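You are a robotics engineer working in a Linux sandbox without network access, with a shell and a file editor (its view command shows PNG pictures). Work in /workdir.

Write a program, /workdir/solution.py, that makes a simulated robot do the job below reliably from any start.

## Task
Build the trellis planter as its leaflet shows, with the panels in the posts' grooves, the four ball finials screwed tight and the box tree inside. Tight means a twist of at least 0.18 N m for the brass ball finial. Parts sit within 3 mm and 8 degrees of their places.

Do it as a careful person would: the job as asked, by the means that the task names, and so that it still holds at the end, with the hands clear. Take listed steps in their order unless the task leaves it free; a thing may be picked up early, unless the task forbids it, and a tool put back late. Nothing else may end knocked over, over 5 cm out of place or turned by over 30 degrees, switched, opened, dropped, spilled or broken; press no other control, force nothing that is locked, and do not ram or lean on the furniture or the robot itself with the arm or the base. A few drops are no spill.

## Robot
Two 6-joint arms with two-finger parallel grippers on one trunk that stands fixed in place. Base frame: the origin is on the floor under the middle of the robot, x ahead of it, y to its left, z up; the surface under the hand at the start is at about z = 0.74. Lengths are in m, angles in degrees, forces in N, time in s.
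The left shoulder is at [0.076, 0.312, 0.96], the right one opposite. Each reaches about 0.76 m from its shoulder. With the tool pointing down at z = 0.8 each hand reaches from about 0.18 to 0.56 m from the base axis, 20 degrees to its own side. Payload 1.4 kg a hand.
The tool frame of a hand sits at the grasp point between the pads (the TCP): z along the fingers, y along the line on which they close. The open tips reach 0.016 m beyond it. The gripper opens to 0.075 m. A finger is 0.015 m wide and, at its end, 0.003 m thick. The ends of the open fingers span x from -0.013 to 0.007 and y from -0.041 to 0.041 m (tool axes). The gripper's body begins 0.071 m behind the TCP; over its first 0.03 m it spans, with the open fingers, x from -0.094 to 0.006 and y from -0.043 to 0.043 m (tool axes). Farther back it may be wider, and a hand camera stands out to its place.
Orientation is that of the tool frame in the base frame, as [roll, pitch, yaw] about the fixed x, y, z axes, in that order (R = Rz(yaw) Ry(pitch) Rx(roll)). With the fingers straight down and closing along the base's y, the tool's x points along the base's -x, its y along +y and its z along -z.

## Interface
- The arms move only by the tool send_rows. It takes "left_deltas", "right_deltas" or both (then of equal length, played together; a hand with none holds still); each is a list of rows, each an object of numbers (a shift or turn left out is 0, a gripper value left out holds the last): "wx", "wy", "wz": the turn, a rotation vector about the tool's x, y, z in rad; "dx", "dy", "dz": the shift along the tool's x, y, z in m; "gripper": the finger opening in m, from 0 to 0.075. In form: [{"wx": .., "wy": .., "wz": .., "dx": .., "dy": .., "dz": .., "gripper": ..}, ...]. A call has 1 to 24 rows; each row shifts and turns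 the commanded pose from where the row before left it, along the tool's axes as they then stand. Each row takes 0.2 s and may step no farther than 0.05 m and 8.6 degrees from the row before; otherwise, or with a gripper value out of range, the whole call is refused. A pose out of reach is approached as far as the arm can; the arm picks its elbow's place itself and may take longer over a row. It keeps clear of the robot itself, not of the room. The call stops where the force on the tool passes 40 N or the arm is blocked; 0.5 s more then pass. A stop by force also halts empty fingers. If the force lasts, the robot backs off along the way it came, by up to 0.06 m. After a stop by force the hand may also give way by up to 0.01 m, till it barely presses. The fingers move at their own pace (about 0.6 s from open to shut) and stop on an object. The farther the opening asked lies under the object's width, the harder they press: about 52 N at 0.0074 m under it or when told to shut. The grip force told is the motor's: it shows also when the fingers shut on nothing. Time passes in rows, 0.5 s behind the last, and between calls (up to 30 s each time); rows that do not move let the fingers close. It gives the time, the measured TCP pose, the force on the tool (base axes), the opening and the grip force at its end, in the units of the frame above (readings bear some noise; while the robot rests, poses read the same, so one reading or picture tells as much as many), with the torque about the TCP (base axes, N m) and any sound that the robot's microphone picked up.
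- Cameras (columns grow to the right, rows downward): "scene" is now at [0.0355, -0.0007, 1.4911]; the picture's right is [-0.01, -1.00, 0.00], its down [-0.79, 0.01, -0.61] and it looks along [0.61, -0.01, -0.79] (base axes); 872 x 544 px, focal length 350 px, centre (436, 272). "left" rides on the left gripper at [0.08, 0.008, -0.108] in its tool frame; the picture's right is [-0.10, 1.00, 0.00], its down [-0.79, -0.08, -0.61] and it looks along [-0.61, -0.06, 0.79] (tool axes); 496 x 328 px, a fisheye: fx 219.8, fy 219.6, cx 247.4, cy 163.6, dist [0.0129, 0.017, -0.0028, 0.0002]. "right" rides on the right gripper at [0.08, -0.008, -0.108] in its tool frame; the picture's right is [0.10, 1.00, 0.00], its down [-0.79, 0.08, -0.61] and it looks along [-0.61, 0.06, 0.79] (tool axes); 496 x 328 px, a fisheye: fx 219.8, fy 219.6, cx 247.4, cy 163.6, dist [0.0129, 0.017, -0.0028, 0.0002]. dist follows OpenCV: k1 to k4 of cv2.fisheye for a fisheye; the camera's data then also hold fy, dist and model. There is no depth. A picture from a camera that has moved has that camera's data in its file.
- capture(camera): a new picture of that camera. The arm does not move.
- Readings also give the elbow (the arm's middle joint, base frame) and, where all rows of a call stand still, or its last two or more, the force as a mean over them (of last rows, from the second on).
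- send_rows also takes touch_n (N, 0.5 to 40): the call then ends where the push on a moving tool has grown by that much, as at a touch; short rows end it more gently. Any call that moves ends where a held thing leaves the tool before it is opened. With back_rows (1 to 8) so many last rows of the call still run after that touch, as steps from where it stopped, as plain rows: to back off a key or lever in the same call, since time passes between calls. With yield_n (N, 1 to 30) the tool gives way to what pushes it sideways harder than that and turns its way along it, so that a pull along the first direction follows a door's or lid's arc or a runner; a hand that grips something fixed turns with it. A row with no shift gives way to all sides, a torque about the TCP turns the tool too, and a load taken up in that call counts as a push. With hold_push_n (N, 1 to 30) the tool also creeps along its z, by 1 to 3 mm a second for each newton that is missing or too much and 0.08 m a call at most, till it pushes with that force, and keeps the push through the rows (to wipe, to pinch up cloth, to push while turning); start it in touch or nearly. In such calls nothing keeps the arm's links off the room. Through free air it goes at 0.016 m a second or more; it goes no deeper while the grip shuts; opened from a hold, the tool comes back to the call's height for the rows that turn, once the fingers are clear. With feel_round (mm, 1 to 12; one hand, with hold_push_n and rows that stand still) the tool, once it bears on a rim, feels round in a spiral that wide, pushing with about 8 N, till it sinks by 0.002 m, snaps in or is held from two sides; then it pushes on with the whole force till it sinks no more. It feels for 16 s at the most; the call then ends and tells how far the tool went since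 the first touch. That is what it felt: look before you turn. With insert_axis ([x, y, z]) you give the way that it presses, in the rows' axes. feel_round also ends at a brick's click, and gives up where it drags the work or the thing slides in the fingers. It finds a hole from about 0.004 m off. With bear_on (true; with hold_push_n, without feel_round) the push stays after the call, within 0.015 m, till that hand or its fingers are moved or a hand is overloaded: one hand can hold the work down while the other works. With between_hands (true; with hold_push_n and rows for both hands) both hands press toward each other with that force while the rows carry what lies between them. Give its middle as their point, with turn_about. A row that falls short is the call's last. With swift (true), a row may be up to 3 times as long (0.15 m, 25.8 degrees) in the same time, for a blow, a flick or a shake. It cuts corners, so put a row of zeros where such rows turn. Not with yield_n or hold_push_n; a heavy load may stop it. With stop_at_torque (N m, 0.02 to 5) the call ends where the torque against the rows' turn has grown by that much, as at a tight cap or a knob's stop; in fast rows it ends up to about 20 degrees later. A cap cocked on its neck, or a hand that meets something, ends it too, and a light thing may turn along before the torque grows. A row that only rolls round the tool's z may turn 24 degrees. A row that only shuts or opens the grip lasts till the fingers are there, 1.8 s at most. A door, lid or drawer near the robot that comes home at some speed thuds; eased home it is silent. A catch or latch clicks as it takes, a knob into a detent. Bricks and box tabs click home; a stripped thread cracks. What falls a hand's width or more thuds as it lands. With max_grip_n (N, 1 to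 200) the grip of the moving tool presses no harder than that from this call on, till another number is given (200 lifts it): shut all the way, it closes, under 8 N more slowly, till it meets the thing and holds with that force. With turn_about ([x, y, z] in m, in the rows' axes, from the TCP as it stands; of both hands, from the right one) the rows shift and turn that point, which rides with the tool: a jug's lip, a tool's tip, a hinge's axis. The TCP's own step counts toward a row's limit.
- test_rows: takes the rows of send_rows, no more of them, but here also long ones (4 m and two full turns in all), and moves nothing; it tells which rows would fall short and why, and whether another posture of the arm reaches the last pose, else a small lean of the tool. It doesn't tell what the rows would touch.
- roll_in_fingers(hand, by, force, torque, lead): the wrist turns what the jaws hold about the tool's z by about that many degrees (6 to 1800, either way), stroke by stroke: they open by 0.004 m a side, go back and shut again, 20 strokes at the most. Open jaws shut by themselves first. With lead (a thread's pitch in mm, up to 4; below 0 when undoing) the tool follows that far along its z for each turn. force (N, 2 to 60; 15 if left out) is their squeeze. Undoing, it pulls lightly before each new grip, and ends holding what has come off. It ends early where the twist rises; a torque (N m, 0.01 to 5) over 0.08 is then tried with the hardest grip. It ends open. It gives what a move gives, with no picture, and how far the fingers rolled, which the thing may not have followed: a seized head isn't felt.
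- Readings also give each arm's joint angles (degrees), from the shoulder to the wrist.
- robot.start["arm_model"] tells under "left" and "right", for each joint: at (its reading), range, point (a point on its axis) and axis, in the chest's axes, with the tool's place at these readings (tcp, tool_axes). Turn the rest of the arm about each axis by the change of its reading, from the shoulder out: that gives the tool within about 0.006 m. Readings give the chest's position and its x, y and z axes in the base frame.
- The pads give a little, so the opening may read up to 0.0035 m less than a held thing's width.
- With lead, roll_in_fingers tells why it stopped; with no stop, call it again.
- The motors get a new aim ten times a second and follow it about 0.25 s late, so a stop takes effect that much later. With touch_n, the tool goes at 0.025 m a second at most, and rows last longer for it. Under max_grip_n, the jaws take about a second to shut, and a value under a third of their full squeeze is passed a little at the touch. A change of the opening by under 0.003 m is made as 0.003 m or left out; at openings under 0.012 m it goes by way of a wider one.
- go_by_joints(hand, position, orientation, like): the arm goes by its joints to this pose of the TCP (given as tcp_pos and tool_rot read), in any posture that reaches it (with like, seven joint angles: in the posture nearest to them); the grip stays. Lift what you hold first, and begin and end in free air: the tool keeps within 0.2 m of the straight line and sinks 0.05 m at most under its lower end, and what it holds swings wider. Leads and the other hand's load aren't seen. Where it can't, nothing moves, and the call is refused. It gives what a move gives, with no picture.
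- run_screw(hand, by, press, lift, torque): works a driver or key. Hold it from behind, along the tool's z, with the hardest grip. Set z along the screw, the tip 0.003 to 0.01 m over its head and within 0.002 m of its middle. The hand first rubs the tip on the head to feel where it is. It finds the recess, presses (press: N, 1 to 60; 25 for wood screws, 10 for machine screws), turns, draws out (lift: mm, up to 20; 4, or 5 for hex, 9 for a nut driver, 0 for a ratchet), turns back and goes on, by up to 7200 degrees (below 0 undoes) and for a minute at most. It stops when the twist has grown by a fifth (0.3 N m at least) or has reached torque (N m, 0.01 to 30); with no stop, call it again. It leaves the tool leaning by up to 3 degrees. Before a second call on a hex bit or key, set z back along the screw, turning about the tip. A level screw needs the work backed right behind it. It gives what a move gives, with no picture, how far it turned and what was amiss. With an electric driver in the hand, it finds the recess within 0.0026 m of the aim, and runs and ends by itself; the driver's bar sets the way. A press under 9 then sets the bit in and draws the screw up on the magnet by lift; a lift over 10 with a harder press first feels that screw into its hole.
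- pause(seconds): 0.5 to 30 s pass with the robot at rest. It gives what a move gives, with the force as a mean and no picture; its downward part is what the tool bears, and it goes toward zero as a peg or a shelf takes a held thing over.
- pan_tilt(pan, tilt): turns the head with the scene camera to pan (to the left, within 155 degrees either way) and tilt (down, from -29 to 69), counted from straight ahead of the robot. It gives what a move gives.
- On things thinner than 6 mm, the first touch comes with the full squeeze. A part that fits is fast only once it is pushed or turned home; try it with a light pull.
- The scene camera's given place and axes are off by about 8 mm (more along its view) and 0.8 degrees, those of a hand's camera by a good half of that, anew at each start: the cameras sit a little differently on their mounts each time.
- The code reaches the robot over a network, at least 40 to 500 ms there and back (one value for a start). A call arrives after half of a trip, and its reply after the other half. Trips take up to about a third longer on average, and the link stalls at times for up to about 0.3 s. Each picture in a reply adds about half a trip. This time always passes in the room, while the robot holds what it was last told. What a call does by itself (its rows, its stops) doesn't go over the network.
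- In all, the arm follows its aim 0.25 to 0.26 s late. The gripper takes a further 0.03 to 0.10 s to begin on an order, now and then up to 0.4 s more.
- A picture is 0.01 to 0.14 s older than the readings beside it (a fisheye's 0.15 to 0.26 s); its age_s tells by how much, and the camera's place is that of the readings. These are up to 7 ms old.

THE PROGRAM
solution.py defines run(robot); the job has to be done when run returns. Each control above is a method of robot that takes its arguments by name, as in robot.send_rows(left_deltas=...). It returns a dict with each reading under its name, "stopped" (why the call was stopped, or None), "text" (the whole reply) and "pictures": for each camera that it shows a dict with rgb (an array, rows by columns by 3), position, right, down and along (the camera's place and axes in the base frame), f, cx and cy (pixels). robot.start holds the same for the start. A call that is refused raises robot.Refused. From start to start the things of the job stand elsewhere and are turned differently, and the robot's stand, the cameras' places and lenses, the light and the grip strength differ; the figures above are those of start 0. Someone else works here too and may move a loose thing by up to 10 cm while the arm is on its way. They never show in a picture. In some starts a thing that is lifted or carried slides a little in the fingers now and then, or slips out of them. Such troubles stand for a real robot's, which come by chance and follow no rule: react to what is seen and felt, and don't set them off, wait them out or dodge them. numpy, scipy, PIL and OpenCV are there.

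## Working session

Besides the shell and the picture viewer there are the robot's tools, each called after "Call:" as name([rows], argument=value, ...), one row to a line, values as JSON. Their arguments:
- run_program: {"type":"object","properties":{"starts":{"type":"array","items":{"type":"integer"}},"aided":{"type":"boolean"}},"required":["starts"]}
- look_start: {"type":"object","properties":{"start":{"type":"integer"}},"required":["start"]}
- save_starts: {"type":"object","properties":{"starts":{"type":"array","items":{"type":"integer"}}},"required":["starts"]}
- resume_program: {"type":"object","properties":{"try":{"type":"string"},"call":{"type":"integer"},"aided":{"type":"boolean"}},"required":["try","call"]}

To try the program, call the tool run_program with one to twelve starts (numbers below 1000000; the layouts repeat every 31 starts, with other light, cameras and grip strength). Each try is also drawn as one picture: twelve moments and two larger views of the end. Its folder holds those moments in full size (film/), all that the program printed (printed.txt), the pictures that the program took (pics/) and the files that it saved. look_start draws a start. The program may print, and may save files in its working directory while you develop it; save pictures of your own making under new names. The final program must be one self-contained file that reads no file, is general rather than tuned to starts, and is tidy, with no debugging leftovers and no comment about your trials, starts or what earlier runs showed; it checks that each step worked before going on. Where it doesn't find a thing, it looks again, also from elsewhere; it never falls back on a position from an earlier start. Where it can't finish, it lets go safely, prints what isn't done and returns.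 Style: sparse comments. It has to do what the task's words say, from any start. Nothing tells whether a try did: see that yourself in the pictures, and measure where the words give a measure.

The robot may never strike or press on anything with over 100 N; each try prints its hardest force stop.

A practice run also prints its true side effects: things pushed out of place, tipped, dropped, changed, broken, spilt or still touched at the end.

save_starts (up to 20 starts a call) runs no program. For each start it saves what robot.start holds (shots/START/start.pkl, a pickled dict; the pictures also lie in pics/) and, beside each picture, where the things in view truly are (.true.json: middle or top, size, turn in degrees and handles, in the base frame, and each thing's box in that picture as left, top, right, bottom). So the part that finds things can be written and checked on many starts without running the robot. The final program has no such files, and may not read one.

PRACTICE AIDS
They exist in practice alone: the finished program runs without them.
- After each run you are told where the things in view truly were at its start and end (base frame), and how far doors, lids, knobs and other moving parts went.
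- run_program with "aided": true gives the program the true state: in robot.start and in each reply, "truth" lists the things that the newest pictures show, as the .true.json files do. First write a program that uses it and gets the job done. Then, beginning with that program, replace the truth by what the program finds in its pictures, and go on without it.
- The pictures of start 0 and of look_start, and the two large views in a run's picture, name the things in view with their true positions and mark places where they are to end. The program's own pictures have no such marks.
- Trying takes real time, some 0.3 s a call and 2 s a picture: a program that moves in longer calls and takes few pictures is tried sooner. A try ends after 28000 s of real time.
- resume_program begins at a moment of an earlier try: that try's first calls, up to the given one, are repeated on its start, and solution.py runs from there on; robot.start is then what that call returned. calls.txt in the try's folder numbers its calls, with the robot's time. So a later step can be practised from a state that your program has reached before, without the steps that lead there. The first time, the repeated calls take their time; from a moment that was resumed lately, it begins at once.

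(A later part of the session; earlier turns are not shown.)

```bash
cd /workdir && cat src/c_estimate.py src/d_arm.py
```

```text
# ---------------------------------------------------------------- pictures

class View:
    """A picture and the frame of the camera that took it."""

    def __init__(self, picture, camera):
        self.camera = camera
        self.rgb = picture['rgb'].astype(np.float32)
        self.focal = np.array([picture['f'], picture.get('fy', picture['f'])])
        self.centre = np.array([picture['cx'], picture['cy']]) - 0.5
        self.dist = picture.get('dist')
        self.maps = {}
        self.usable = np.zeros(self.rgb.shape[:2], np.uint8)
        self.usable[4:-4, 4:-4] = 1
        if self.dist is not None:
            rows, cols = np.indices(self.usable.shape)
            self.usable[np.hypot(cols - self.centre[0], rows - self.centre[1]) > 1.09 * self.focal[0]] = 0

    def bend(self, theta):
        k, t2 = self.dist, theta ** 2
        return theta * (1 + t2 * (k[0] + t2 * (k[1] + t2 * (k[2] + t2 * k[3]))))

    def lens(self, points):
        """Pixels of points given in the camera's frame."""
        if self.dist is None:
            return points[..., :2] / np.maximum(points[..., 2:], 1e-3) * self.focal + self.centre
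        r = np.maximum(np.hypot(points[..., 0], points[..., 1]), 1e-9)
        scale = self.bend(np.minimum(np.arctan2(r, points[..., 2]), 1.6)) / r
        return points[..., :2] * scale[..., None] * self.focal + self.centre

    def pixels(self, points):
        return self.lens(apply(inv(self.camera.pose), points))

    def look_up(self, image, pixels):
        height, width = image.shape[:2]
        cols = np.clip(pixels[..., 0] + 0.5, 0, width - 1).astype(int)
        rows = np.clip(pixels[..., 1] + 0.5, 0, height - 1).astype(int)
        return image[rows, cols]

    def sample(self, image, pixels):
        flat = pixels.reshape(len(pixels), -1, 2).astype(np.float32)
        values = cv2.remap(image, flat, None, cv2.INTER_CUBIC, borderMode=cv2.BORDER_REPLICATE)
        return values.reshape(pixels.shape[:-1] + image.shape[2:])

    def edge_maps(self, blur):
        """How clearly the picture has an edge, for each of eight directions of its normal."""
        if blur not in self.maps:
            smooth = cv2.GaussianBlur(self.rgb, (0, 0), 0.8)
            gx, gy = cv2.Sobel(smooth, -1, 1, 0, scale=1 / 8), cv2.Sobel(smooth, -1, 0, 1, scale=1 / 8)
            xx, xy, yy = (gx * gx).sum(2), (gx * gy).sum(2), (gy * gy).sum(2)
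            clear = self.usable / (xx + yy + 8.0 ** 2) / 0.6
            layers = []
            for a in np.arange(8) * np.pi / 4:
                layer = np.maximum((xx - yy) * np.cos(a) + 2 * xy * np.sin(a) - 0.4 * (xx + yy), 0) * clear
                layer = cv2.GaussianBlur(layer.astype(np.float32), (0, 0), blur)
                layers.append(layer - 0.7 * cv2.GaussianBlur(layer, (0, 0), 3 * blur + 3))
            self.maps[blur] = np.stack(layers, -1)
        return self.maps[blur]

    def edge_scores(self, points, tangents, weights, moves, blur):
        """Mean edge evidence for the points under each of several rigid moves."""
        maps, scores = self.edge_maps(blur), []
        to_camera = (inv(self.camera.pose) @ moves).astype(np.float32)
        both = np.vstack([points, points + MM * tangents]).astype(np.float32)
        for part in np.array_split(to_camera, len(moves) * len(points) // 200000 + 1):
            uv = self.lens(both @ part[:, :3, :3].transpose(0, 2, 1) + part[:, None, :3, 3])
            uv, along = uv[:, :len(points)], uv[:, len(points):] - uv[:, :len(points)]
            layer = np.rint(np.arctan2(along[..., 0], -along[..., 1]) * 8 / np.pi).astype(int) % 8
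            cols = np.clip(uv[..., 0] + 0.5, 0, maps.shape[1] - 1).astype(int)
            rows = np.clip(uv[..., 1] + 0.5, 0, maps.shape[0] - 1).astype(int)
            scores.append(maps[rows, cols, layer] @ weights / weights.sum())
        return np.concatenate(scores)


def camera_pose(picture):
    axes = np.column_stack([picture['right'], picture['down'], picture['along']])
    return pose_of(Rotation.from_matrix(axes).as_matrix(), picture['position'])


class Edges:
    """The edge samples of one body that a view should show."""

    def __init__(self, view, body, screens):
        self.view, self.body = view, body
        pose, eye = body.pose, view.camera.at
        rows = body.shape.edges_from(apply(inv(pose), eye))
        world, tangents = apply(pose, rows[:, :3]), rows[:, 3:6] @ pose[:3, :3].T
        uv = view.pixels(world)
        along = (view.pixels(world + 1e-4 * tangents) - uv) / 1e-4
        keep = view.look_up(view.usable, uv) > 0
        for screen in {body, *screens}:
            to_screen = inv(screen.pose)
            keep[keep] = ~screen.shape.hides(apply(to_screen, eye), apply(to_screen, world[keep]))
        density = np.clip(np.linalg.norm(along, axis=1) * body.shape.spacing / 2.5, 0.1, 1.3)
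        self.points, self.tangents, self.uv = rows[keep, :3], tangents[keep], uv[keep]
        self.normal, self.weight = unit(along[keep, ::-1] * [1, -1]), (rows[:, 6] * density)[keep]
        self.found, self.strength = self.uv.copy(), np.zeros(len(self.uv))

    def world(self):
        return apply(self.body.pose, self.points)

    def measure(self, reach):
        """Finds, across each sample, the likeliest edge of the picture."""
        if not len(self.uv):
            return self
        s = np.arange(-np.ceil(reach) - 1.5, np.ceil(reach) + 1.6, 0.5)
        tangent = self.normal[:, ::-1] * [1, -1]
        grid = (self.uv[:, None, None] + s[None, :, None, None] * self.normal[:, None, None]
                + np.array([-1.2, 0, 1.2])[None, None, :, None] * tangent[:, None, None])
        profile = self.view.sample(self.view.rgb, grid).mean(2)
        slope = np.linalg.norm(profile[:, 3:] + profile[:, 2:-1] - profile[:, 1:-2] - profile[:, :-3], axis=2) / 2
        s = (s[1:-2] + s[2:-1]) / 2
        before, peak, after = slope[:, :-2], slope[:, 1:-1], slope[:, 2:]
        offset = s[1:-1] + 0.25 * (before - after) / np.minimum(before - 2 * peak + after, -1e-6)
        strength = peak ** 2 / (peak ** 2 + FAINT_EDGE ** 2) * ((peak >= before) & (peak > after))
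        score = strength * np.sqrt(peak) * np.exp(-(offset / reach) ** 2 * 1.5) * (np.abs(offset) < reach + 0.5)
        best = np.arange(len(score)), score.argmax(1)
        self.strength = strength[best] * (score[best] > 0)
        self.found = self.uv + self.normal * np.where(self.strength > 0, offset[best], 0)[:, None]
        return self

    def misses(self):
        return ((self.found - self.view.pixels(self.world())) * self.normal).sum(1)

    def slopes(self, about):
        """How far each sample moves across its edge for a shift of the body and a turn about a point."""
        world = self.world()
        uv = self.view.pixels(world + 1e-5 * np.eye(4, 3, -1)[:, None])
        slope = ((uv[1:] - uv[0]) * self.normal).sum(2).T / 1e-5
        return np.c_[slope, np.cross(world - about, slope)]

    def hits(self):
        return float((self.weight * self.strength * (np.abs(self.misses()) < 1.0)).sum())


def agreement(sets):
    """The share of the expected edges that the picture confirms."""
    return sum(edges.hits() for edges in sets) / (sum(edges.weight.sum() for edges in sets) + 2.0)


FAINT_EDGE, EDGE_NOISE = 8.0, 1.2


# ---------------------------------------------------------------- estimating poses

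def doubt(shifts, turns):
    """Standard deviations of a pose, from mm and degrees."""
    return np.r_[np.broadcast_to(shifts, 3) * MM, np.radians(np.broadcast_to(turns, 3))]


class Frame:
    """A pose on a parent frame. Its errors are a shift and a turn about `pivot`, in its own axes."""

    def __init__(self, parent, local, shape=None, pivot=(0.0, 0.0, 0.0)):
        self.parent, self.local, self.shape, self.pivot = parent, local, shape, shift(*pivot)

    @property
    def pose(self):
        return self.local if self.parent is None else self.parent.pose @ self.local

    @property
    def at(self):
        return self.pose[:3, 3]

    def move(self, step):
        self.local = self.local @ self.pivot @ step_pose(step) @ inv(self.pivot)

    def twists(self, about):
        frame = self.pose @ self.pivot
        axes = frame[:3, :3]
        return np.block([[axes, np.cross(axes.T, about - frame[:3, 3]).T], [np.zeros((3, 3)), axes]])


class JointErrors(Frame):
    """The tool's frame; its errors are those of the arm's joint readings, in degrees."""

    def __init__(self, parent, arm):
        super().__init__(parent, np.zeros(6))
        self.arm = arm

    @property
    def pose(self):
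        return self.arm.pose

    def move(self, step):
        self.local = self.local + step

    def twists(self, about):
        return joint_twists(self.arm.side, self.arm.joints, about) * np.pi / 180


class Estimate:
    """A Kalman filter over all uncertain frames, fed by the edges that the pictures show."""

    def __init__(self):
        self.slots, self.cov = {}, np.zeros((0, 0))
        self.random = np.random.default_rng(0)

    def forget(self, frame, spread, keep=0.0):
        """Sets how uncertain a frame is; `keep` is the share of its old error that stays."""
        if frame not in self.slots:
            self.slots[frame] = slice(len(self.cov), len(self.cov) + 6)
            self.cov = block_diag(self.cov, np.zeros((6, 6)))
        slot = self.slots[frame]
        self.cov[slot] *= np.reshape(keep, (-1, 1))
        self.cov[:, slot] *= keep
        self.cov[slot, slot] += np.diag(np.square(spread))
        return frame

    def loosen(self, frame, spread):
        self.forget(frame, spread, 1.0)

    def twists(self, frame, about):
        result = np.zeros((6, len(self.cov)))
        while frame is not None:
            if frame in self.slots:
                result[:, self.slots[frame]] = frame.twists(about)
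            frame = frame.parent
        return result

    def relative(self, body, other, about):
        return self.twists(body, about) - self.twists(other, about)

    def move(self, step):
        for frame, slot in self.slots.items():
            if step[slot].any():
                frame.move(step[slot])

    def state(self):
        return [frame.local for frame in self.slots], self.cov.copy()

    def restore(self, state):
        for frame, local in zip(self.slots, state[0]):
            frame.local = local
        self.cov = state[1].copy()

    def pin(self, view, body, pixels):
        """Takes the body's place in the picture as known to so many pixels."""
        uv = view.pixels(body.at + 1e-5 * np.eye(4, 3, -1))
        slopes = (uv[1:] - uv[0]).T / 1e-5 @ self.relative(body, view.camera, body.at)[:3]
        shared = self.cov @ slopes.T
        self.cov = self.cov - shared @ np.linalg.solve(slopes @ shared + pixels ** 2 * np.eye(2), shared.T)

    def candidates(self, view, bodies, screens, count=3):
        """The likeliest places of the bodies, taken as one, each as a move in the world."""
        sets = [Edges(view, body, screens) for body in bodies]
        points, tangents = np.vstack([e.world() for e in sets]), np.vstack([e.tangents for e in sets])
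        weights = np.concatenate([e.weight for e in sets])
        if weights.sum() < LEAST_EDGE:
            return []
        some = self.random.permutation(len(points))[:160]
        points, tangents, weights, centre = points[some], tangents[some], weights[some], points.mean(0)
        relative = self.relative(bodies[0], view.camera, centre)
        root = np.linalg.cholesky(relative @ self.cov @ relative.T + 1e-13 * np.eye(6))
        flow = (view.pixels(points + 1e-3 * (root[:3].T[:, None] + np.cross(root[3:].T[:, None], points - centre)))
                - view.pixels(points)).reshape(6, -1) / 1e-3
        power, axes = np.linalg.eigh(flow @ flow.T / len(points))
        size = np.sqrt(np.maximum(power, 1e-6))
        if size.max() < 0.6:
            return [np.eye(4)]

        def moves(draws):
            twists = draws @ (root @ axes).T
            result = np.tile(np.eye(4), (len(draws), 1, 1))
            result[:, :3, :3] = Rotation.from_rotvec(twists[:, 3:]).as_matrix()
            result[:, :3, 3] = centre + twists[:, :3] - result[:, :3, :3] @ centre
            return result

        def ranked(draws, blur):
            scores = view.edge_scores(points, tangents, weights, moves(draws), blur)
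            return draws[np.argsort(0.001 * (draws ** 2).sum(1) - scores)]

        blur = 1.3 if np.prod(1 + 2.5 * size) < 15000 else 2.6
        total = int(np.clip(np.prod(1 + 3.2 * size / blur), 300, 25000))
        draws = ranked(self.random.normal(0, 1.4, (total, 6)) * (size > 0.3), blur)
        for stride in (blur, 0.8):
            seeds = distinct(draws, size, 2.0, 16)
            near = self.random.normal(0, 1, (80, 1, 6)) * np.minimum(0.6 * stride / size, 0.7)
            draws = ranked(np.vstack([seeds, (seeds + near).reshape(-1, 6)]), 1.3)
        return moves(distinct(draws, size, 3.0, count))

    def displace(self, view, body, move):
        """Makes the least change of the unknowns that moves the body so against the camera."""
        wanted, total = inv(view.camera.pose) @ move @ body.pose, np.zeros(len(self.cov))
        for _ in range(2):
            goal, pose = view.camera.pose @ wanted, body.pose
            twist = np.r_[goal[:3, 3] - pose[:3, 3], Rotation.from_matrix(goal[:3, :3] @ pose[:3, :3].T).as_rotvec()]
            relative = self.relative(body, view.camera, pose[:3, 3])
            spread = relative @ self.cov @ relative.T + np.diag(doubt(0.2, 0.1) ** 2)
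            step = self.cov @ relative.T @ np.linalg.solve(spread, twist)
            self.move(step)
            total += step
        return total

    def fit(self, view, bodies, screens, change):
        """Lays the bodies' edges on the picture's and tells how well they agree."""
        identity = np.eye(len(self.cov))
        for reach in (3.0, 2.0, 1.4, 1.4):
            sets = [Edges(view, body, screens).measure(reach) for body in bodies]
            for scale in (0.5 * reach, 0.3 * reach):
                information, pull = np.zeros_like(self.cov), np.zeros(len(self.cov))
                for edges in sets:
                    about, miss = edges.body.at, edges.misses()
                    relative, slopes = self.relative(edges.body, view.camera, about), edges.slopes(about)
                    weight = edges.weight * edges.strength / (1 + (miss / scale) ** 2) / EDGE_NOISE ** 2
                    information += relative.T @ (slopes.T * weight) @ slopes @ relative
                    pull += relative.T @ (slopes.T @ (weight * miss))
                system = identity + self.cov @ information
                wanted = np.linalg.solve(system, self.cov @ (pull + information @ change))
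                self.move(wanted - change)
                change = wanted
        cov = np.linalg.solve(system, self.cov)
        self.cov = (cov + cov.T) / 2
        return agreement(sets)

    def find(self, view, bodies, screens, least):
        """Looks for the bodies near where they are expected, and keeps what it learns if they are there."""
        before = self.state()
        best, found = 0.0, before
        for move in self.candidates(view, bodies, screens):
            share = self.fit(view, bodies, screens, self.displace(view, bodies[0], move))
            if share > best + 0.01:
                best, found = share, self.state()
            self.restore(before)
        if best >= least:
            self.restore(found)
        return best


LEAST_EDGE = 8.0


def distinct(draws, scale, gap, count):
    """The first draws that lie at least `gap` apart."""
    chosen, draws = [], draws[:3000]
    while len(draws) and len(chosen) < count:
        chosen.append(draws[0])
        draws = draws[np.linalg.norm((draws - draws[0]) * scale, axis=1) > gap]
    return np.array(chosen)


# ---------------------------------------------------------------- arms

class Trouble(Exception):
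    """A step could not be done."""


FRICTION = np.array([0.4, 1.25, 0.95, 0.8, 0.7, 0.62])
STIFFNESS = np.array([80.0, 80, 80, 10, 10, 10])
BACKLASH = np.array([0.13, 0.08, 0.08, 0.05, 0.05, 0.1])
JOINT_DOUBT = np.array([1.0, 1.2, 1.4, 1.6, 1.4, 2.0])
JOINT_PLAY = np.array([0.08, 0.12, 0.15, 0.2, 0.15, 0.2])
ROW_KEYS = ('dx', 'dy', 'dz', 'wx', 'wy', 'wz')
FULL_OPENING = 75 * MM
THREAD_PITCH = 1 * MM


def read_pose(reply, side):
    rotation = Rotation.from_euler('xyz', reply[side + '_tool_rot'], degrees=True)
    return pose_of(rotation.as_matrix(), reply[side + '_tcp_pos'])


class Arm:
    """One arm, moved in true poses: it allows for the joints' errors, friction and sag."""

    def __init__(self, robot, side, estimate):
        self.robot, self.side, self.estimate = robot, side, estimate
        self.errors = estimate.forget(JointErrors(None, self), JOINT_DOUBT)
        self.tool = estimate.forget(JointErrors(self.errors, self), JOINT_PLAY)
        mount = inv(read_pose(robot.start, side)) @ camera_pose(robot.start['pictures'][side])
        self.camera = estimate.forget(Frame(self.tool, mount), doubt((3.5, 3.5, 5.5), 0.4))
        shapes = [finger_shapes(mirror) for mirror in (1, -1)]
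        self.outlines = [Frame(self.tool, np.eye(4), edges) for edges, _ in shapes]
        self.fingers = [Frame(self.tool, np.eye(4), bulk) for _, bulk in shapes]
        self.bulk = [*self.fingers, Frame(self.tool, np.eye(4), hand_shape())]
        self.housing = Frame(self.tool, mount, camera_shape())
        self.palm = Frame(self.tool, np.eye(4), pivot=(-3 * MM, 0, 7 * MM))
        self.reading = inverse(side, read_pose(robot.start, side))[0]
        self.slack, self.sag, self.friction = np.zeros(6), np.zeros(6), FRICTION.copy()
        self.command, self.held, self.load = None, None, 0.0
        self.take(robot.start)

    @property
    def joints(self):
        return self.reading + self.slack + self.errors.local + self.tool.local

    @property
    def pose(self):
        return forward(self.side, self.joints)

    def margin(self, pose):
        return inverse(self.side, pose)[1]

    def take(self, reply, through=()):
        """Takes in a reply's readings; `through` are the readings passed on the way."""
        way = np.diff([self.reading, *through, inverse(self.side, read_pose(reply, self.side))[0]], axis=0)
        for step in way:
            self.slack = np.clip(self.slack - step, -BACKLASH, BACKLASH)
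        self.reading = self.reading + way.sum(0)
        keep = np.exp(-np.abs(way).sum() / 60)
        self.tool.local = self.tool.local * keep
        self.estimate.forget(self.tool, JOINT_PLAY * np.sqrt(1 - keep ** 2), keep)
        self.estimate.loosen(self.errors, np.full(6, 0.04 * np.sqrt(1 - keep ** 2)))
        self.gap = reply[self.side + '_finger_gap']
        for finger, mirror in zip(self.outlines + self.fingers, (1, -1, 1, -1)):
            finger.local = shift(y=mirror * self.gap / 2)

    def droop(self, q):
        """How far above these joint angles the motors must aim to hold the arm and its load there."""
        if not self.load:
            return self.sag
        centre = apply(forward(self.side, q) @ inv(self.pose), self.held.at)
        return self.sag + np.degrees(9.81 * self.load * joint_twists(self.side, q, centre)[2] / STIFFNESS)

    def drag(self, q):
        """How far friction holds each joint back; at the shoulder it grows with the reach."""
        reach = np.linalg.norm((forward(self.side, q)[:3, 3] - shoulder(self.side))[:2])
        return self.friction * [1, 0.4 + 2 * reach, 1, 1, 1, 1]

    def resync(self):
        """Sets the commanded pose, which a stop leaves unknown, to where the arm is."""
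        pose = forward(self.side, self.reading + self.droop(self.joints))
        position = pose[:3, 3].round(4)
        angles = Rotation.from_matrix(pose[:3, :3]).as_euler('xyz', degrees=True).round(1)
        self.take(self.robot.go_by_joints(hand=self.side, position=position.tolist(), orientation=angles.tolist()))
        self.command = pose_of(Rotation.from_euler('xyz', angles, degrees=True).as_matrix(), position)

    def send(self, aims, opening=None, through=()):
        """Plays one row for each joint aim. Returns whether all of them ran."""
        if self.command is None:
            self.resync()
        rows = []
        for aim in aims:
            goal = forward(self.side, aim)
            distance, angle = apart(self.command, goal)
            for left in range(int(max(distance / 0.048, angle / 8.3)) + 1, 0, -1):
                step = (step_between(self.command, goal) / left).round(4)
                self.command = self.command @ step_pose(step)
                rows.append(dict(zip(ROW_KEYS, step.tolist())))
        if opening is not None:
            rows[0]['gripper'] = opening
        for first in range(0, len(rows), 24):
            reply = self.robot.send_rows(**{self.side + '_deltas': rows[first:first + 24]})
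            if reply['stopped'] or cut_short(reply):
                self.take(reply)
                self.resync()
                return False
        self.take(reply, through)
        return True

    def follow(self, path, opening=None, free=True, lead=0.0):
        """Moves through true joint angles, one row each. In free air it learns from where it ends."""
        path = np.vstack([self.joints, path]) - self.errors.local - self.tool.local
        speed = np.diff(path, axis=0)
        pace = np.abs(speed).max(1, keepdims=True)
        way = np.clip(speed / (pace + 1e-6) * pace.sum() / 0.1, -1, 1)
        readings = path[1:] + way * BACKLASH - (1 - np.abs(way)) * self.slack
        aims = [q + sense * self.drag(q) + self.droop(q) + lead for q, sense in zip(readings, way)]
        done = self.send(aims + [aims[-1]] * 2 + [readings[-1] + self.droop(readings[-1])], opening, readings[:-3])
        moving = np.abs(speed[-8:].sum(0)) > 0.8
        if free and not done:
            raise Trouble('the arm was stopped on its way')
        if free:
            error = np.clip(readings[-1] - self.reading, -1.5, 1.5) * moving
            self.friction = np.clip(self.friction + 0.08 * error * way[-1], 0.6 * FRICTION, 1.5 * FRICTION)
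            self.sag += 0.15 * error
        return done

    def line(self, *poses, speed=0.02, **options):
        """Moves along straight lines; `speed` is the longest row."""
        path, start = [], self.pose
        for goal in poses:
            distance, angle = apart(start, goal)
            path += [between(start, goal, share) for share in eased(max(distance / speed, angle / (250 * speed)))]
            start = goal
        solved = [inverse(self.side, pose) for pose in path]
        if min(margin for _, margin in solved) < min(0.0, self.margin(self.pose)):
            raise Trouble('a pose is out of reach')
        return self.follow([q for q, _ in solved], **options)

    def settle(self, goal):
        """Moves to a pose at which the hand may touch something. Returns how far from it it stays."""
        for _ in range(3):
            if not self.line(goal, free=False) or not 2 * MM < apart(self.pose, goal)[0] < 9 * MM:
                break
        return apart(self.pose, goal)[0]

    def rise(self, height, **options):
        """Goes straight up, as far as the reach allows."""
        goals = [shift(z=z) @ self.pose for z in np.linspace(height, 0, 8)]
        self.line(next(goal for goal in goals if self.margin(goal) >= min(self.margin(self.pose), 2) - 1e-6), **options)

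    def swing(self, goal, **options):
        """Moves straight in joint space."""
        start, (end, margin) = self.joints, inverse(self.side, goal)
        if margin < 0:
            raise Trouble('a pose is out of reach')
        distance, angle = apart(self.pose, goal)
        rows = max(distance / 0.03, angle / 6.5, np.abs(end - start).max() / 7)
        return self.follow([start + share * (end - start) for share in eased(rows)], **options)

    def haul(self, pose, lead):
        """Pulls a load along the table, aiming ahead by `lead`. Returns the lead that it should have had."""
        self.line(pose, speed=0.01, free=False, lead=lead)
        lead = np.clip(lead + 0.8 * (inverse(self.side, pose)[0] - self.joints), -7, 7)
        self.relax()
        return lead

    def relax(self):
        """Stops pressing on whatever the hand touches."""
        return self.send([self.reading + self.droop(self.joints)])

    def feel(self):
        """Presses straight down and feels round for a hole. Returns whether it ended in one."""
        reply = self.robot.send_rows(hold_push_n=6, feel_round=4, insert_axis=(-self.pose[2, :3]).round(3).tolist(),
                                     **{self.side + '_deltas': [{'dz': 0.0}] * 3})
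        self.take(reply)
        self.resync()
        return 'it sank' in (reply['stopped'] or '')

    def grip(self, opening, force=200):
        rows = {self.side + '_deltas': [{'gripper': float(opening)}]}
        self.take(self.robot.send_rows(max_grip_n=force, **rows))

    def roll(self, degrees, torque):
        """Turns what lies between the jaws clockwise. Returns how far, and whether it met that torque."""
        reply = self.robot.roll_in_fingers(hand=self.side, by=degrees, force=20, torque=torque,
                                           lead=np.sign(degrees) * THREAD_PITCH / MM)
        self.take(reply)
        self.resync()
        return reply['fingers rolled'], 'rose to the torque' in reply['text']


def eased(rows):
    """Shares of a move, row by row, that start and end gently; `rows` is its length at full speed."""
    steps = np.r_[0.35, 0.7, np.ones(int(np.ceil(max(rows - 2.2, 0)))), 0.7, 0.35, 0.15]
    if rows < 1:
        steps = np.ones(int(4 + 3 * rows))
    return np.cumsum(steps) / steps.sum()


def cut_short(reply):
    return 'commanded pose' in reply['text'] or 'out of reach' in reply['text']
```

```bash
cd /workdir && cat src/e_survey.py src/f_job.py
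```

```text
# ---------------------------------------------------------------- finding things by colour

# Mean and spread of each colour against the table's wood: logs of red/green, blue/green and green.
TINTS = {'wood': ((0.0, 0.0, 0.0), (0.09, 0.12, 0.8)),
         'slate': ((-0.26, 0.38, -0.4), (0.09, 0.12, 0.4)),
         'green': ((-0.46, -0.08, -0.3), (0.16, 0.25, 1.0)),
         'white': ((-0.13, 0.22, 0.35), (0.1, 0.13, 0.4)),
         'board': ((0.14, -0.06, -0.2), (0.06, 0.12, 0.6)),
         'brass': ((0.18, -1.0, -0.3), (0.22, 0.35, 0.9)),
         'clay': ((0.42, -0.15, -0.7), (0.16, 0.22, 0.8))}


def table_grid(xs, ys, step):
    xs, ys = np.arange(*xs, step), np.arange(*ys, step)
    return np.stack(np.meshgrid(xs, ys, [TABLE], indexing='ij'), -1).reshape(-1, 3)


class Overview(View):
    """A picture from the head, sorted into colours."""

    def __init__(self, picture, camera):
        super().__init__(picture, camera)
        image = cv2.GaussianBlur(self.rgb, (0, 0), 0.8) + 4
        wood = np.median(self.look_up(image, self.pixels(table_grid((0.22, 0.7), (-0.3, 0.3), 0.01))), axis=0)
        red, green, blue = np.moveaxis(np.log(image / wood), 2, 0)
        colour = np.stack([red - green, blue - green, green], -1)
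        self.tints = {name: np.exp(-0.5 * (((colour - mean) / spread) ** 2).sum(2)) * self.usable
                      for name, (mean, spread) in TINTS.items()}

    def near_edge(self):
        """The x at which the table begins in front of the robot."""
        grid = table_grid((0.1, 0.4), (-0.1, 0.1), 0.002)
        wood = self.look_up(self.tints['wood'], self.pixels(grid))
        xs = np.unique(grid[:, 0])
        return xs[np.cumsum(wood.reshape(len(xs), -1).mean(1) - 0.3).argmin()]

    def places(self, bodies, attitudes, grid, count):
        """The best (score, pose) pairs for the first body, with the others fixed to it."""
        paints = [(tint, apply(inv(bodies[0].pose) @ body.pose, spots), weight)
                  for body in bodies for tint, spots, weight in body.shape.paints]
        scores = np.zeros((len(attitudes), len(grid)))
        for score, attitude in zip(scores, attitudes):
            for tint, spots, weight in paints:
                pixels = self.pixels(grid[:, None] + apply(attitude, spots))
                score += weight * self.look_up(self.tints[tint], pixels).mean(1)
        best, found = scores.max(0) / sum(max(weight, 0) for _, _, weight in paints), []
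        for _ in range(count):
            i = best.argmax()
            found.append((best[i], shift(*grid[i]) @ attitudes[scores[:, i].argmax()]))
            best[np.linalg.norm(grid - grid[i], axis=1) < 0.03] = -np.inf
        return found


# ---------------------------------------------------------------- the work cell

PARKED = {side: shift(0.25, 0.46 * sign, 0.98) @ pointing(25 * sign) for side, sign in SIGN.items()}
HEAD_POSES = ((0, 62), (12, 55), (-12, 55))
SEARCH_AREA = (0.2, 0.76), (-0.58, 0.58)
LEAST_AGREEMENT = 0.42
ON_TABLE = (doubt((1, 1, 0), (0, 0, 0.6)), 0.0), (doubt((7, 7, 0), (0, 0, 4)), 0.1)
IN_HAND = ((doubt((0.4, 0, 0.4), (0, 0.4, 0)), 0.0), (doubt((0.6, 0, 0.6), (0, 4, 0)), 0.03),
           (doubt((5, 0.5, 5), (1, 8, 1)), 0.17))
HAULED = (doubt((2, 1, 2), (1.5, 2.5, 4)), 0.0), (doubt((4, 2, 4), (3, 5, 8)), 0.08)
GRIPPED = doubt((1.2, 0.5, 1.2), (0.7, 1.3, 0.7))
SEATED = doubt((0.4, 0.4, 2), (0.2, 0.2, 2))
UNFIT = 1000.0
WIDTHS = {'post': 24 * MM, 'panel': 6 * MM, 'rim': 27 * MM, 'finial': 26 * MM, 'tree': 54 * MM}
MASSES = {'post': 0.025, 'panel': 0.02, 'rim': 0.08, 'finial': 0.07, 'tree': 0.3}
CLEARANCES = {'post': 2.3 * MM, 'panel': 1.3 * MM, 'rim': 1.3 * MM, 'finial': 1.5 * MM, 'tree': 2.5 * MM}
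TRIAL_OFFSETS = np.array([(0, 0), (1, 0), (-1, 0), (0, 0), (2, 0), (0, 1), (0, -1), (-2, 0), (1, 1), (1, -1), (-1, 1), (-1, -1)])


def raised(pose, height):
    return shift(z=height) @ pose


def levelled(pose, z=TABLE):
    return standing(*pose[:2, 3], z, yaw_of(pose))


def bearing(side, point):
    offset = point - shoulder(side)
    return np.degrees(np.arctan2(offset[1], offset[0]))


def cheapest(options):
    """The best of (cost, choice) pairs."""
    cost, choice = min(options, key=lambda option: option[0], default=(UNFIT, None))
    if cost >= UNFIT:
        raise Trouble('neither hand can get at it')
    return choice


class Thing(Frame):

    def __init__(self, kind, parent, local):
        super().__init__(parent, local, SHAPES[kind])
        self.kind = kind

    @property
    def skin(self):
        return apply(self.pose, self.shape.skin)


class Cell:
    """The robot and what it knows of the things on the table."""

    def __init__(self, robot):
        self.robot, self.estimate, self.things = robot, Estimate(), []
        self.arms = {side: Arm(robot, side, self.estimate) for side in SIGN}
        self.neck = Frame(None, np.eye(4))
        self.eye = self.estimate.forget(Frame(self.neck, np.eye(4)), doubt((8, 8, 11), 0.9))

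    def add(self, kind, parent=None, local=shift(x=2.0), spread=np.zeros(6)):
        self.things.append(self.estimate.forget(Thing(kind, parent, local), spread))
        return self.things[-1]

    def group(self, root):
        return [root] + [thing for thing in self.things if thing.parent is root]

    # -------- looking

    def picture(self, arm):
        return View(self.robot.capture(camera=arm.side)['pictures'][arm.side], arm.camera)

    def calibrate(self, arm):
        """Finds where the hand's camera really sits, from its own fingers."""
        for opening in (FULL_OPENING, 30 * MM, 50 * MM):
            arm.grip(opening)
            self.estimate.find(self.picture(arm), arm.outlines, (), 0.5)

    def track(self, arm, view, frame, bodies, cases):
        """Finds bodies that ride on a frame. Each case is a spread of its moves and a toll for assuming it."""
        before, found, best = self.estimate.state(), None, LEAST_AGREEMENT
        for spread, toll in cases:
            if best + toll < 0.93:
                self.estimate.restore(before)
                self.estimate.loosen(frame, spread)
                share = self.estimate.find(view, bodies, self.things + arm.bulk, best + toll)
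                if share >= best + toll:
                    found, best = self.estimate.state(), share - toll
        self.estimate.restore(found or before)
        if not found:
            raise Trouble(f'the {bodies[0].kind} is not where it was')

    def look(self, arm, root=None, steady=False):
        """Checks on a thing that stands on the table, and on what the hand holds."""
        view = self.picture(arm)
        if root:
            self.track(arm, view, root, self.group(root), ON_TABLE)
        if arm.held and not (steady and arm.held.kind == 'panel'):
            self.track(arm, view, arm.palm, [arm.held], IN_HAND)
        return view

    def overview(self, pan, tilt):
        for arm in self.arms.values():
            self.park(arm)
        self.robot.pan_tilt(pan=pan, tilt=tilt)
        picture = self.robot.capture(camera='scene')['pictures']['scene']
        self.neck.local = camera_pose(picture)
        return Overview(picture, self.eye)

    def put(self, view, root, pose, spread):
        root.local = pose
        self.estimate.forget(root, spread)
        self.estimate.pin(view, root, 2.0)

    def locate(self, view, root, attitudes, spread):
        """Searches the whole table for a thing by its colours, and confirms it by its edges."""
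        group, before = self.group(root), self.estimate.state()
        for score, pose in view.places(group, attitudes, table_grid(*SEARCH_AREA, 0.008), 3):
            self.put(view, root, pose, spread)
            if score > 0.25 and self.estimate.find(view, group, self.things, 0.5) >= 0.5:
                return True
            self.estimate.restore(before)
        return False

    def locate_balls(self, view, balls):
        others = [thing for thing in self.things if thing not in balls]
        places = view.places(balls[:1], [np.eye(4)], table_grid(*SEARCH_AREA, 0.003), 8)
        places = [pose for score, pose in places if score > 0.35 and not any(
            thing.shape.hides(apply(inv(thing.pose), self.eye.at), apply(inv(thing.pose) @ pose, [BALL_HEIGHT * UP]))
            for thing in others)][:len(balls)]
        gaps = [[np.linalg.norm(ball.at - pose[:3, 3]) for pose in places] for ball in balls]
        for i, j in zip(*linear_sum_assignment(np.sqrt(gaps))):
            self.put(view, balls[i], places[j], doubt((100, 100, 0.2), 0))
        return len(places) == len(balls)

    # -------- moving

    def room(self, arm, pose, opening, ignore=()):
        """How far the hand, at this pose, stays from the things and the table."""
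        points = np.vstack([thing.skin for thing in self.things if thing not in ignore and thing is not arm.held])
        points = points[np.linalg.norm(points - pose[:3, 3], axis=1) < 0.22]
        places = [shift(y=opening / 2), shift(y=-opening / 2), np.eye(4), arm.housing.local]
        least = 1.0
        for piece, place in zip([*arm.bulk, arm.housing], places):
            if len(points):
                least = min(least, piece.shape.distance(apply(inv(pose @ place), points)))
            if piece not in arm.fingers:
                least = min(least, apply(pose @ place, piece.shape.skin)[:, 2].min() - TABLE)
        return least

    def strain(self, arm, poses, opening=None, ignore=()):
        """A cost for tool poses that are near the limits of reach or close to other things."""
        margin = min(arm.margin(pose) for pose in poses)
        if margin < 2.5:
            return UNFIT
        cost = max(16 - margin, 0) ** 2 / 16
        if opening is not None:
            room = min(self.room(arm, pose, opening, ignore) for pose in poses) / MM
            cost += UNFIT if room < 1 else max(14 - room, 0) ** 2 / 6
        return cost

    def overhead(self, arm, pose, floor):
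        """A pose near this one at which the hand and its load stay above `floor`."""
        pieces = [piece for piece in (*arm.bulk, arm.housing, arm.held) if piece]
        points = np.vstack([apply(pose @ inv(arm.pose) @ piece.pose, piece.shape.skin) for piece in pieces])
        pose = raised(pose, max(floor - points[:, 2].min(), 0))
        inward = unit((shoulder(arm.side) - pose[:3, 3]) * [1, 1, 0])
        poses = [shift(*inward * by) @ pose for by in sorted(np.arange(-12, 41) * 5 * MM, key=abs)]
        return next((pose for pose in poses if arm.margin(pose) > 5), pose)

    def fly(self, arm, goal, opening=None):
        """Rises over whatever stands on the way and moves to a place above the goal."""
        way = np.linspace(arm.pose[:2, 3], goal[:2, 3], 12)
        points = np.vstack([thing.skin for thing in self.things if thing is not arm.held])
        near = np.linalg.norm(points[:, None, :2] - way, axis=2).min(1) < 0.1
        floor = points[near, 2].max(initial=TABLE + 0.135) + 0.025
        high = self.overhead(arm, arm.pose, floor)
        if apart(high, arm.pose)[0] > 8 * MM:
            arm.line(high)
        arm.swing(self.overhead(arm, goal, floor), opening=opening)

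    def park(self, arm):
        if apart(arm.pose, PARKED[arm.side])[0] > 0.05:
            self.fly(arm, PARKED[arm.side])

    def clear_way(self, arm):
        for other in self.arms.values():
            if other is not arm:
                self.park(other)

    # -------- handling

    def reach_for(self, arm, thing, hold, opening, away=0.03 * UP):
        """Brings the open fingers round a thing; `hold` is the tool's pose in its frame."""
        root = thing.parent or thing
        self.clear_way(arm)
        self.fly(arm, shift(*2 * away) @ thing.pose @ hold, opening)
        self.look(arm, root)
        for share in (1.0, 0.6):
            arm.line(shift(*share * away) @ thing.pose @ hold)
            self.look(arm, root)
        if arm.settle(thing.pose @ hold) > 5 * MM:
            raise Trouble(f'the fingers do not get round the {thing.kind}')

    def attach(self, arm, part, local):
        part.origin = part.parent, part.local
        part.parent, part.local, arm.held, arm.palm.local = arm.palm, local, part, np.eye(4)
        self.estimate.forget(part, np.zeros(6))
        self.estimate.forget(arm.palm, GRIPPED)

    def take(self, arm, part, hold, opening, grasp=None, away=0.03 * UP):
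        """Picks a part up. Where it must be met at a slant, as `grasp`, it settles into `hold` once free."""
        meet = hold if grasp is None else grasp
        self.reach_for(arm, part, meet, opening, away)
        x, _, z = step_between(arm.pose, part.pose @ meet)[:3]
        arm.grip(0, 200 if grasp is None else 6)
        if arm.gap < WIDTHS[part.kind] - 5 * MM:
            raise Trouble(f'the fingers missed the {part.kind}')
        self.attach(arm, part, shift(x, 0, z) @ inv(hold))
        arm.load = MASSES[part.kind]
        arm.line(raised(arm.pose, 0.024), speed=0.01)
        if grasp is not None:
            arm.grip(0)
        self.look(arm)

    def insert(self, arm, target, seat, entry, release=0.001, above=0.02):
        """Lowers the held part into its seat on the target; it first meets it `entry` above the seat."""
        part, aside = arm.held, np.eye(4)

        def goal(height):
            return aside @ raised(target.pose @ seat, height) @ inv(arm.palm.local @ part.local)

        def height():
            return part.at[2] - (target.pose @ seat)[2, 3]

        def threaded():
            felt = arm.feel()
            self.look(arm, target, steady=True)
            print('felt', felt, brief(inv(target.pose @ seat) @ part.pose), truth_of(part, target))
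            return abs(height()) < (0.0045 if felt else 0.0035)

        def lowered():
            self.look(arm, target, steady=True)
            print('seen', brief(inv(target.pose @ seat) @ part.pose), truth_of(part, target))
            if height() > entry - 0.004 or tilt_of(part.pose) > 4:
                return False
            while height() > release + 0.002:
                before = height()
                arm.line(goal(max(before - 0.025, release)), free=False, speed=0.01)
                if height() > before - 0.001:
                    break
            print('down', brief(inv(target.pose @ seat) @ part.pose))
            return height() < release + 0.008

        self.fly(arm, goal(entry + above))
        arm.line(goal(entry + above))
        self.look(arm, target)
        ahead = unit((part.at - arm.camera.at) * [1, 1, 0])
        for along, across in TRIAL_OFFSETS * CLEARANCES[part.kind]:
            aside = shift(*along * ahead + across * np.cross(UP, ahead))
            arm.line(goal(entry + 0.011))
            self.look(arm, target, steady=True)
            print('hover %.1f %.1f' % (along / MM, across / MM), brief(inv(target.pose @ seat) @ part.pose), truth_of(part, target))
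            arm.line(goal(entry + 0.004), goal(max(entry - 0.009, -0.001)), free=False)
            if threaded() if part.kind == 'finial' else lowered():
                return self.let_go(arm, target, seat)
            arm.rise(entry + 0.022 - height(), free=False)
            self.look(arm, target)
        raise Trouble(f'the {part.kind} does not go in')

    def let_go(self, arm, target, seat, spread=SEATED, opening=0.0):
        part, arm.load = arm.held, 0.0
        arm.relax()
        arm.grip(np.clip(arm.gap + 0.016, opening, FULL_OPENING))
        part.parent, part.local, arm.held = target, seat, None
        self.estimate.forget(part, spread)
```

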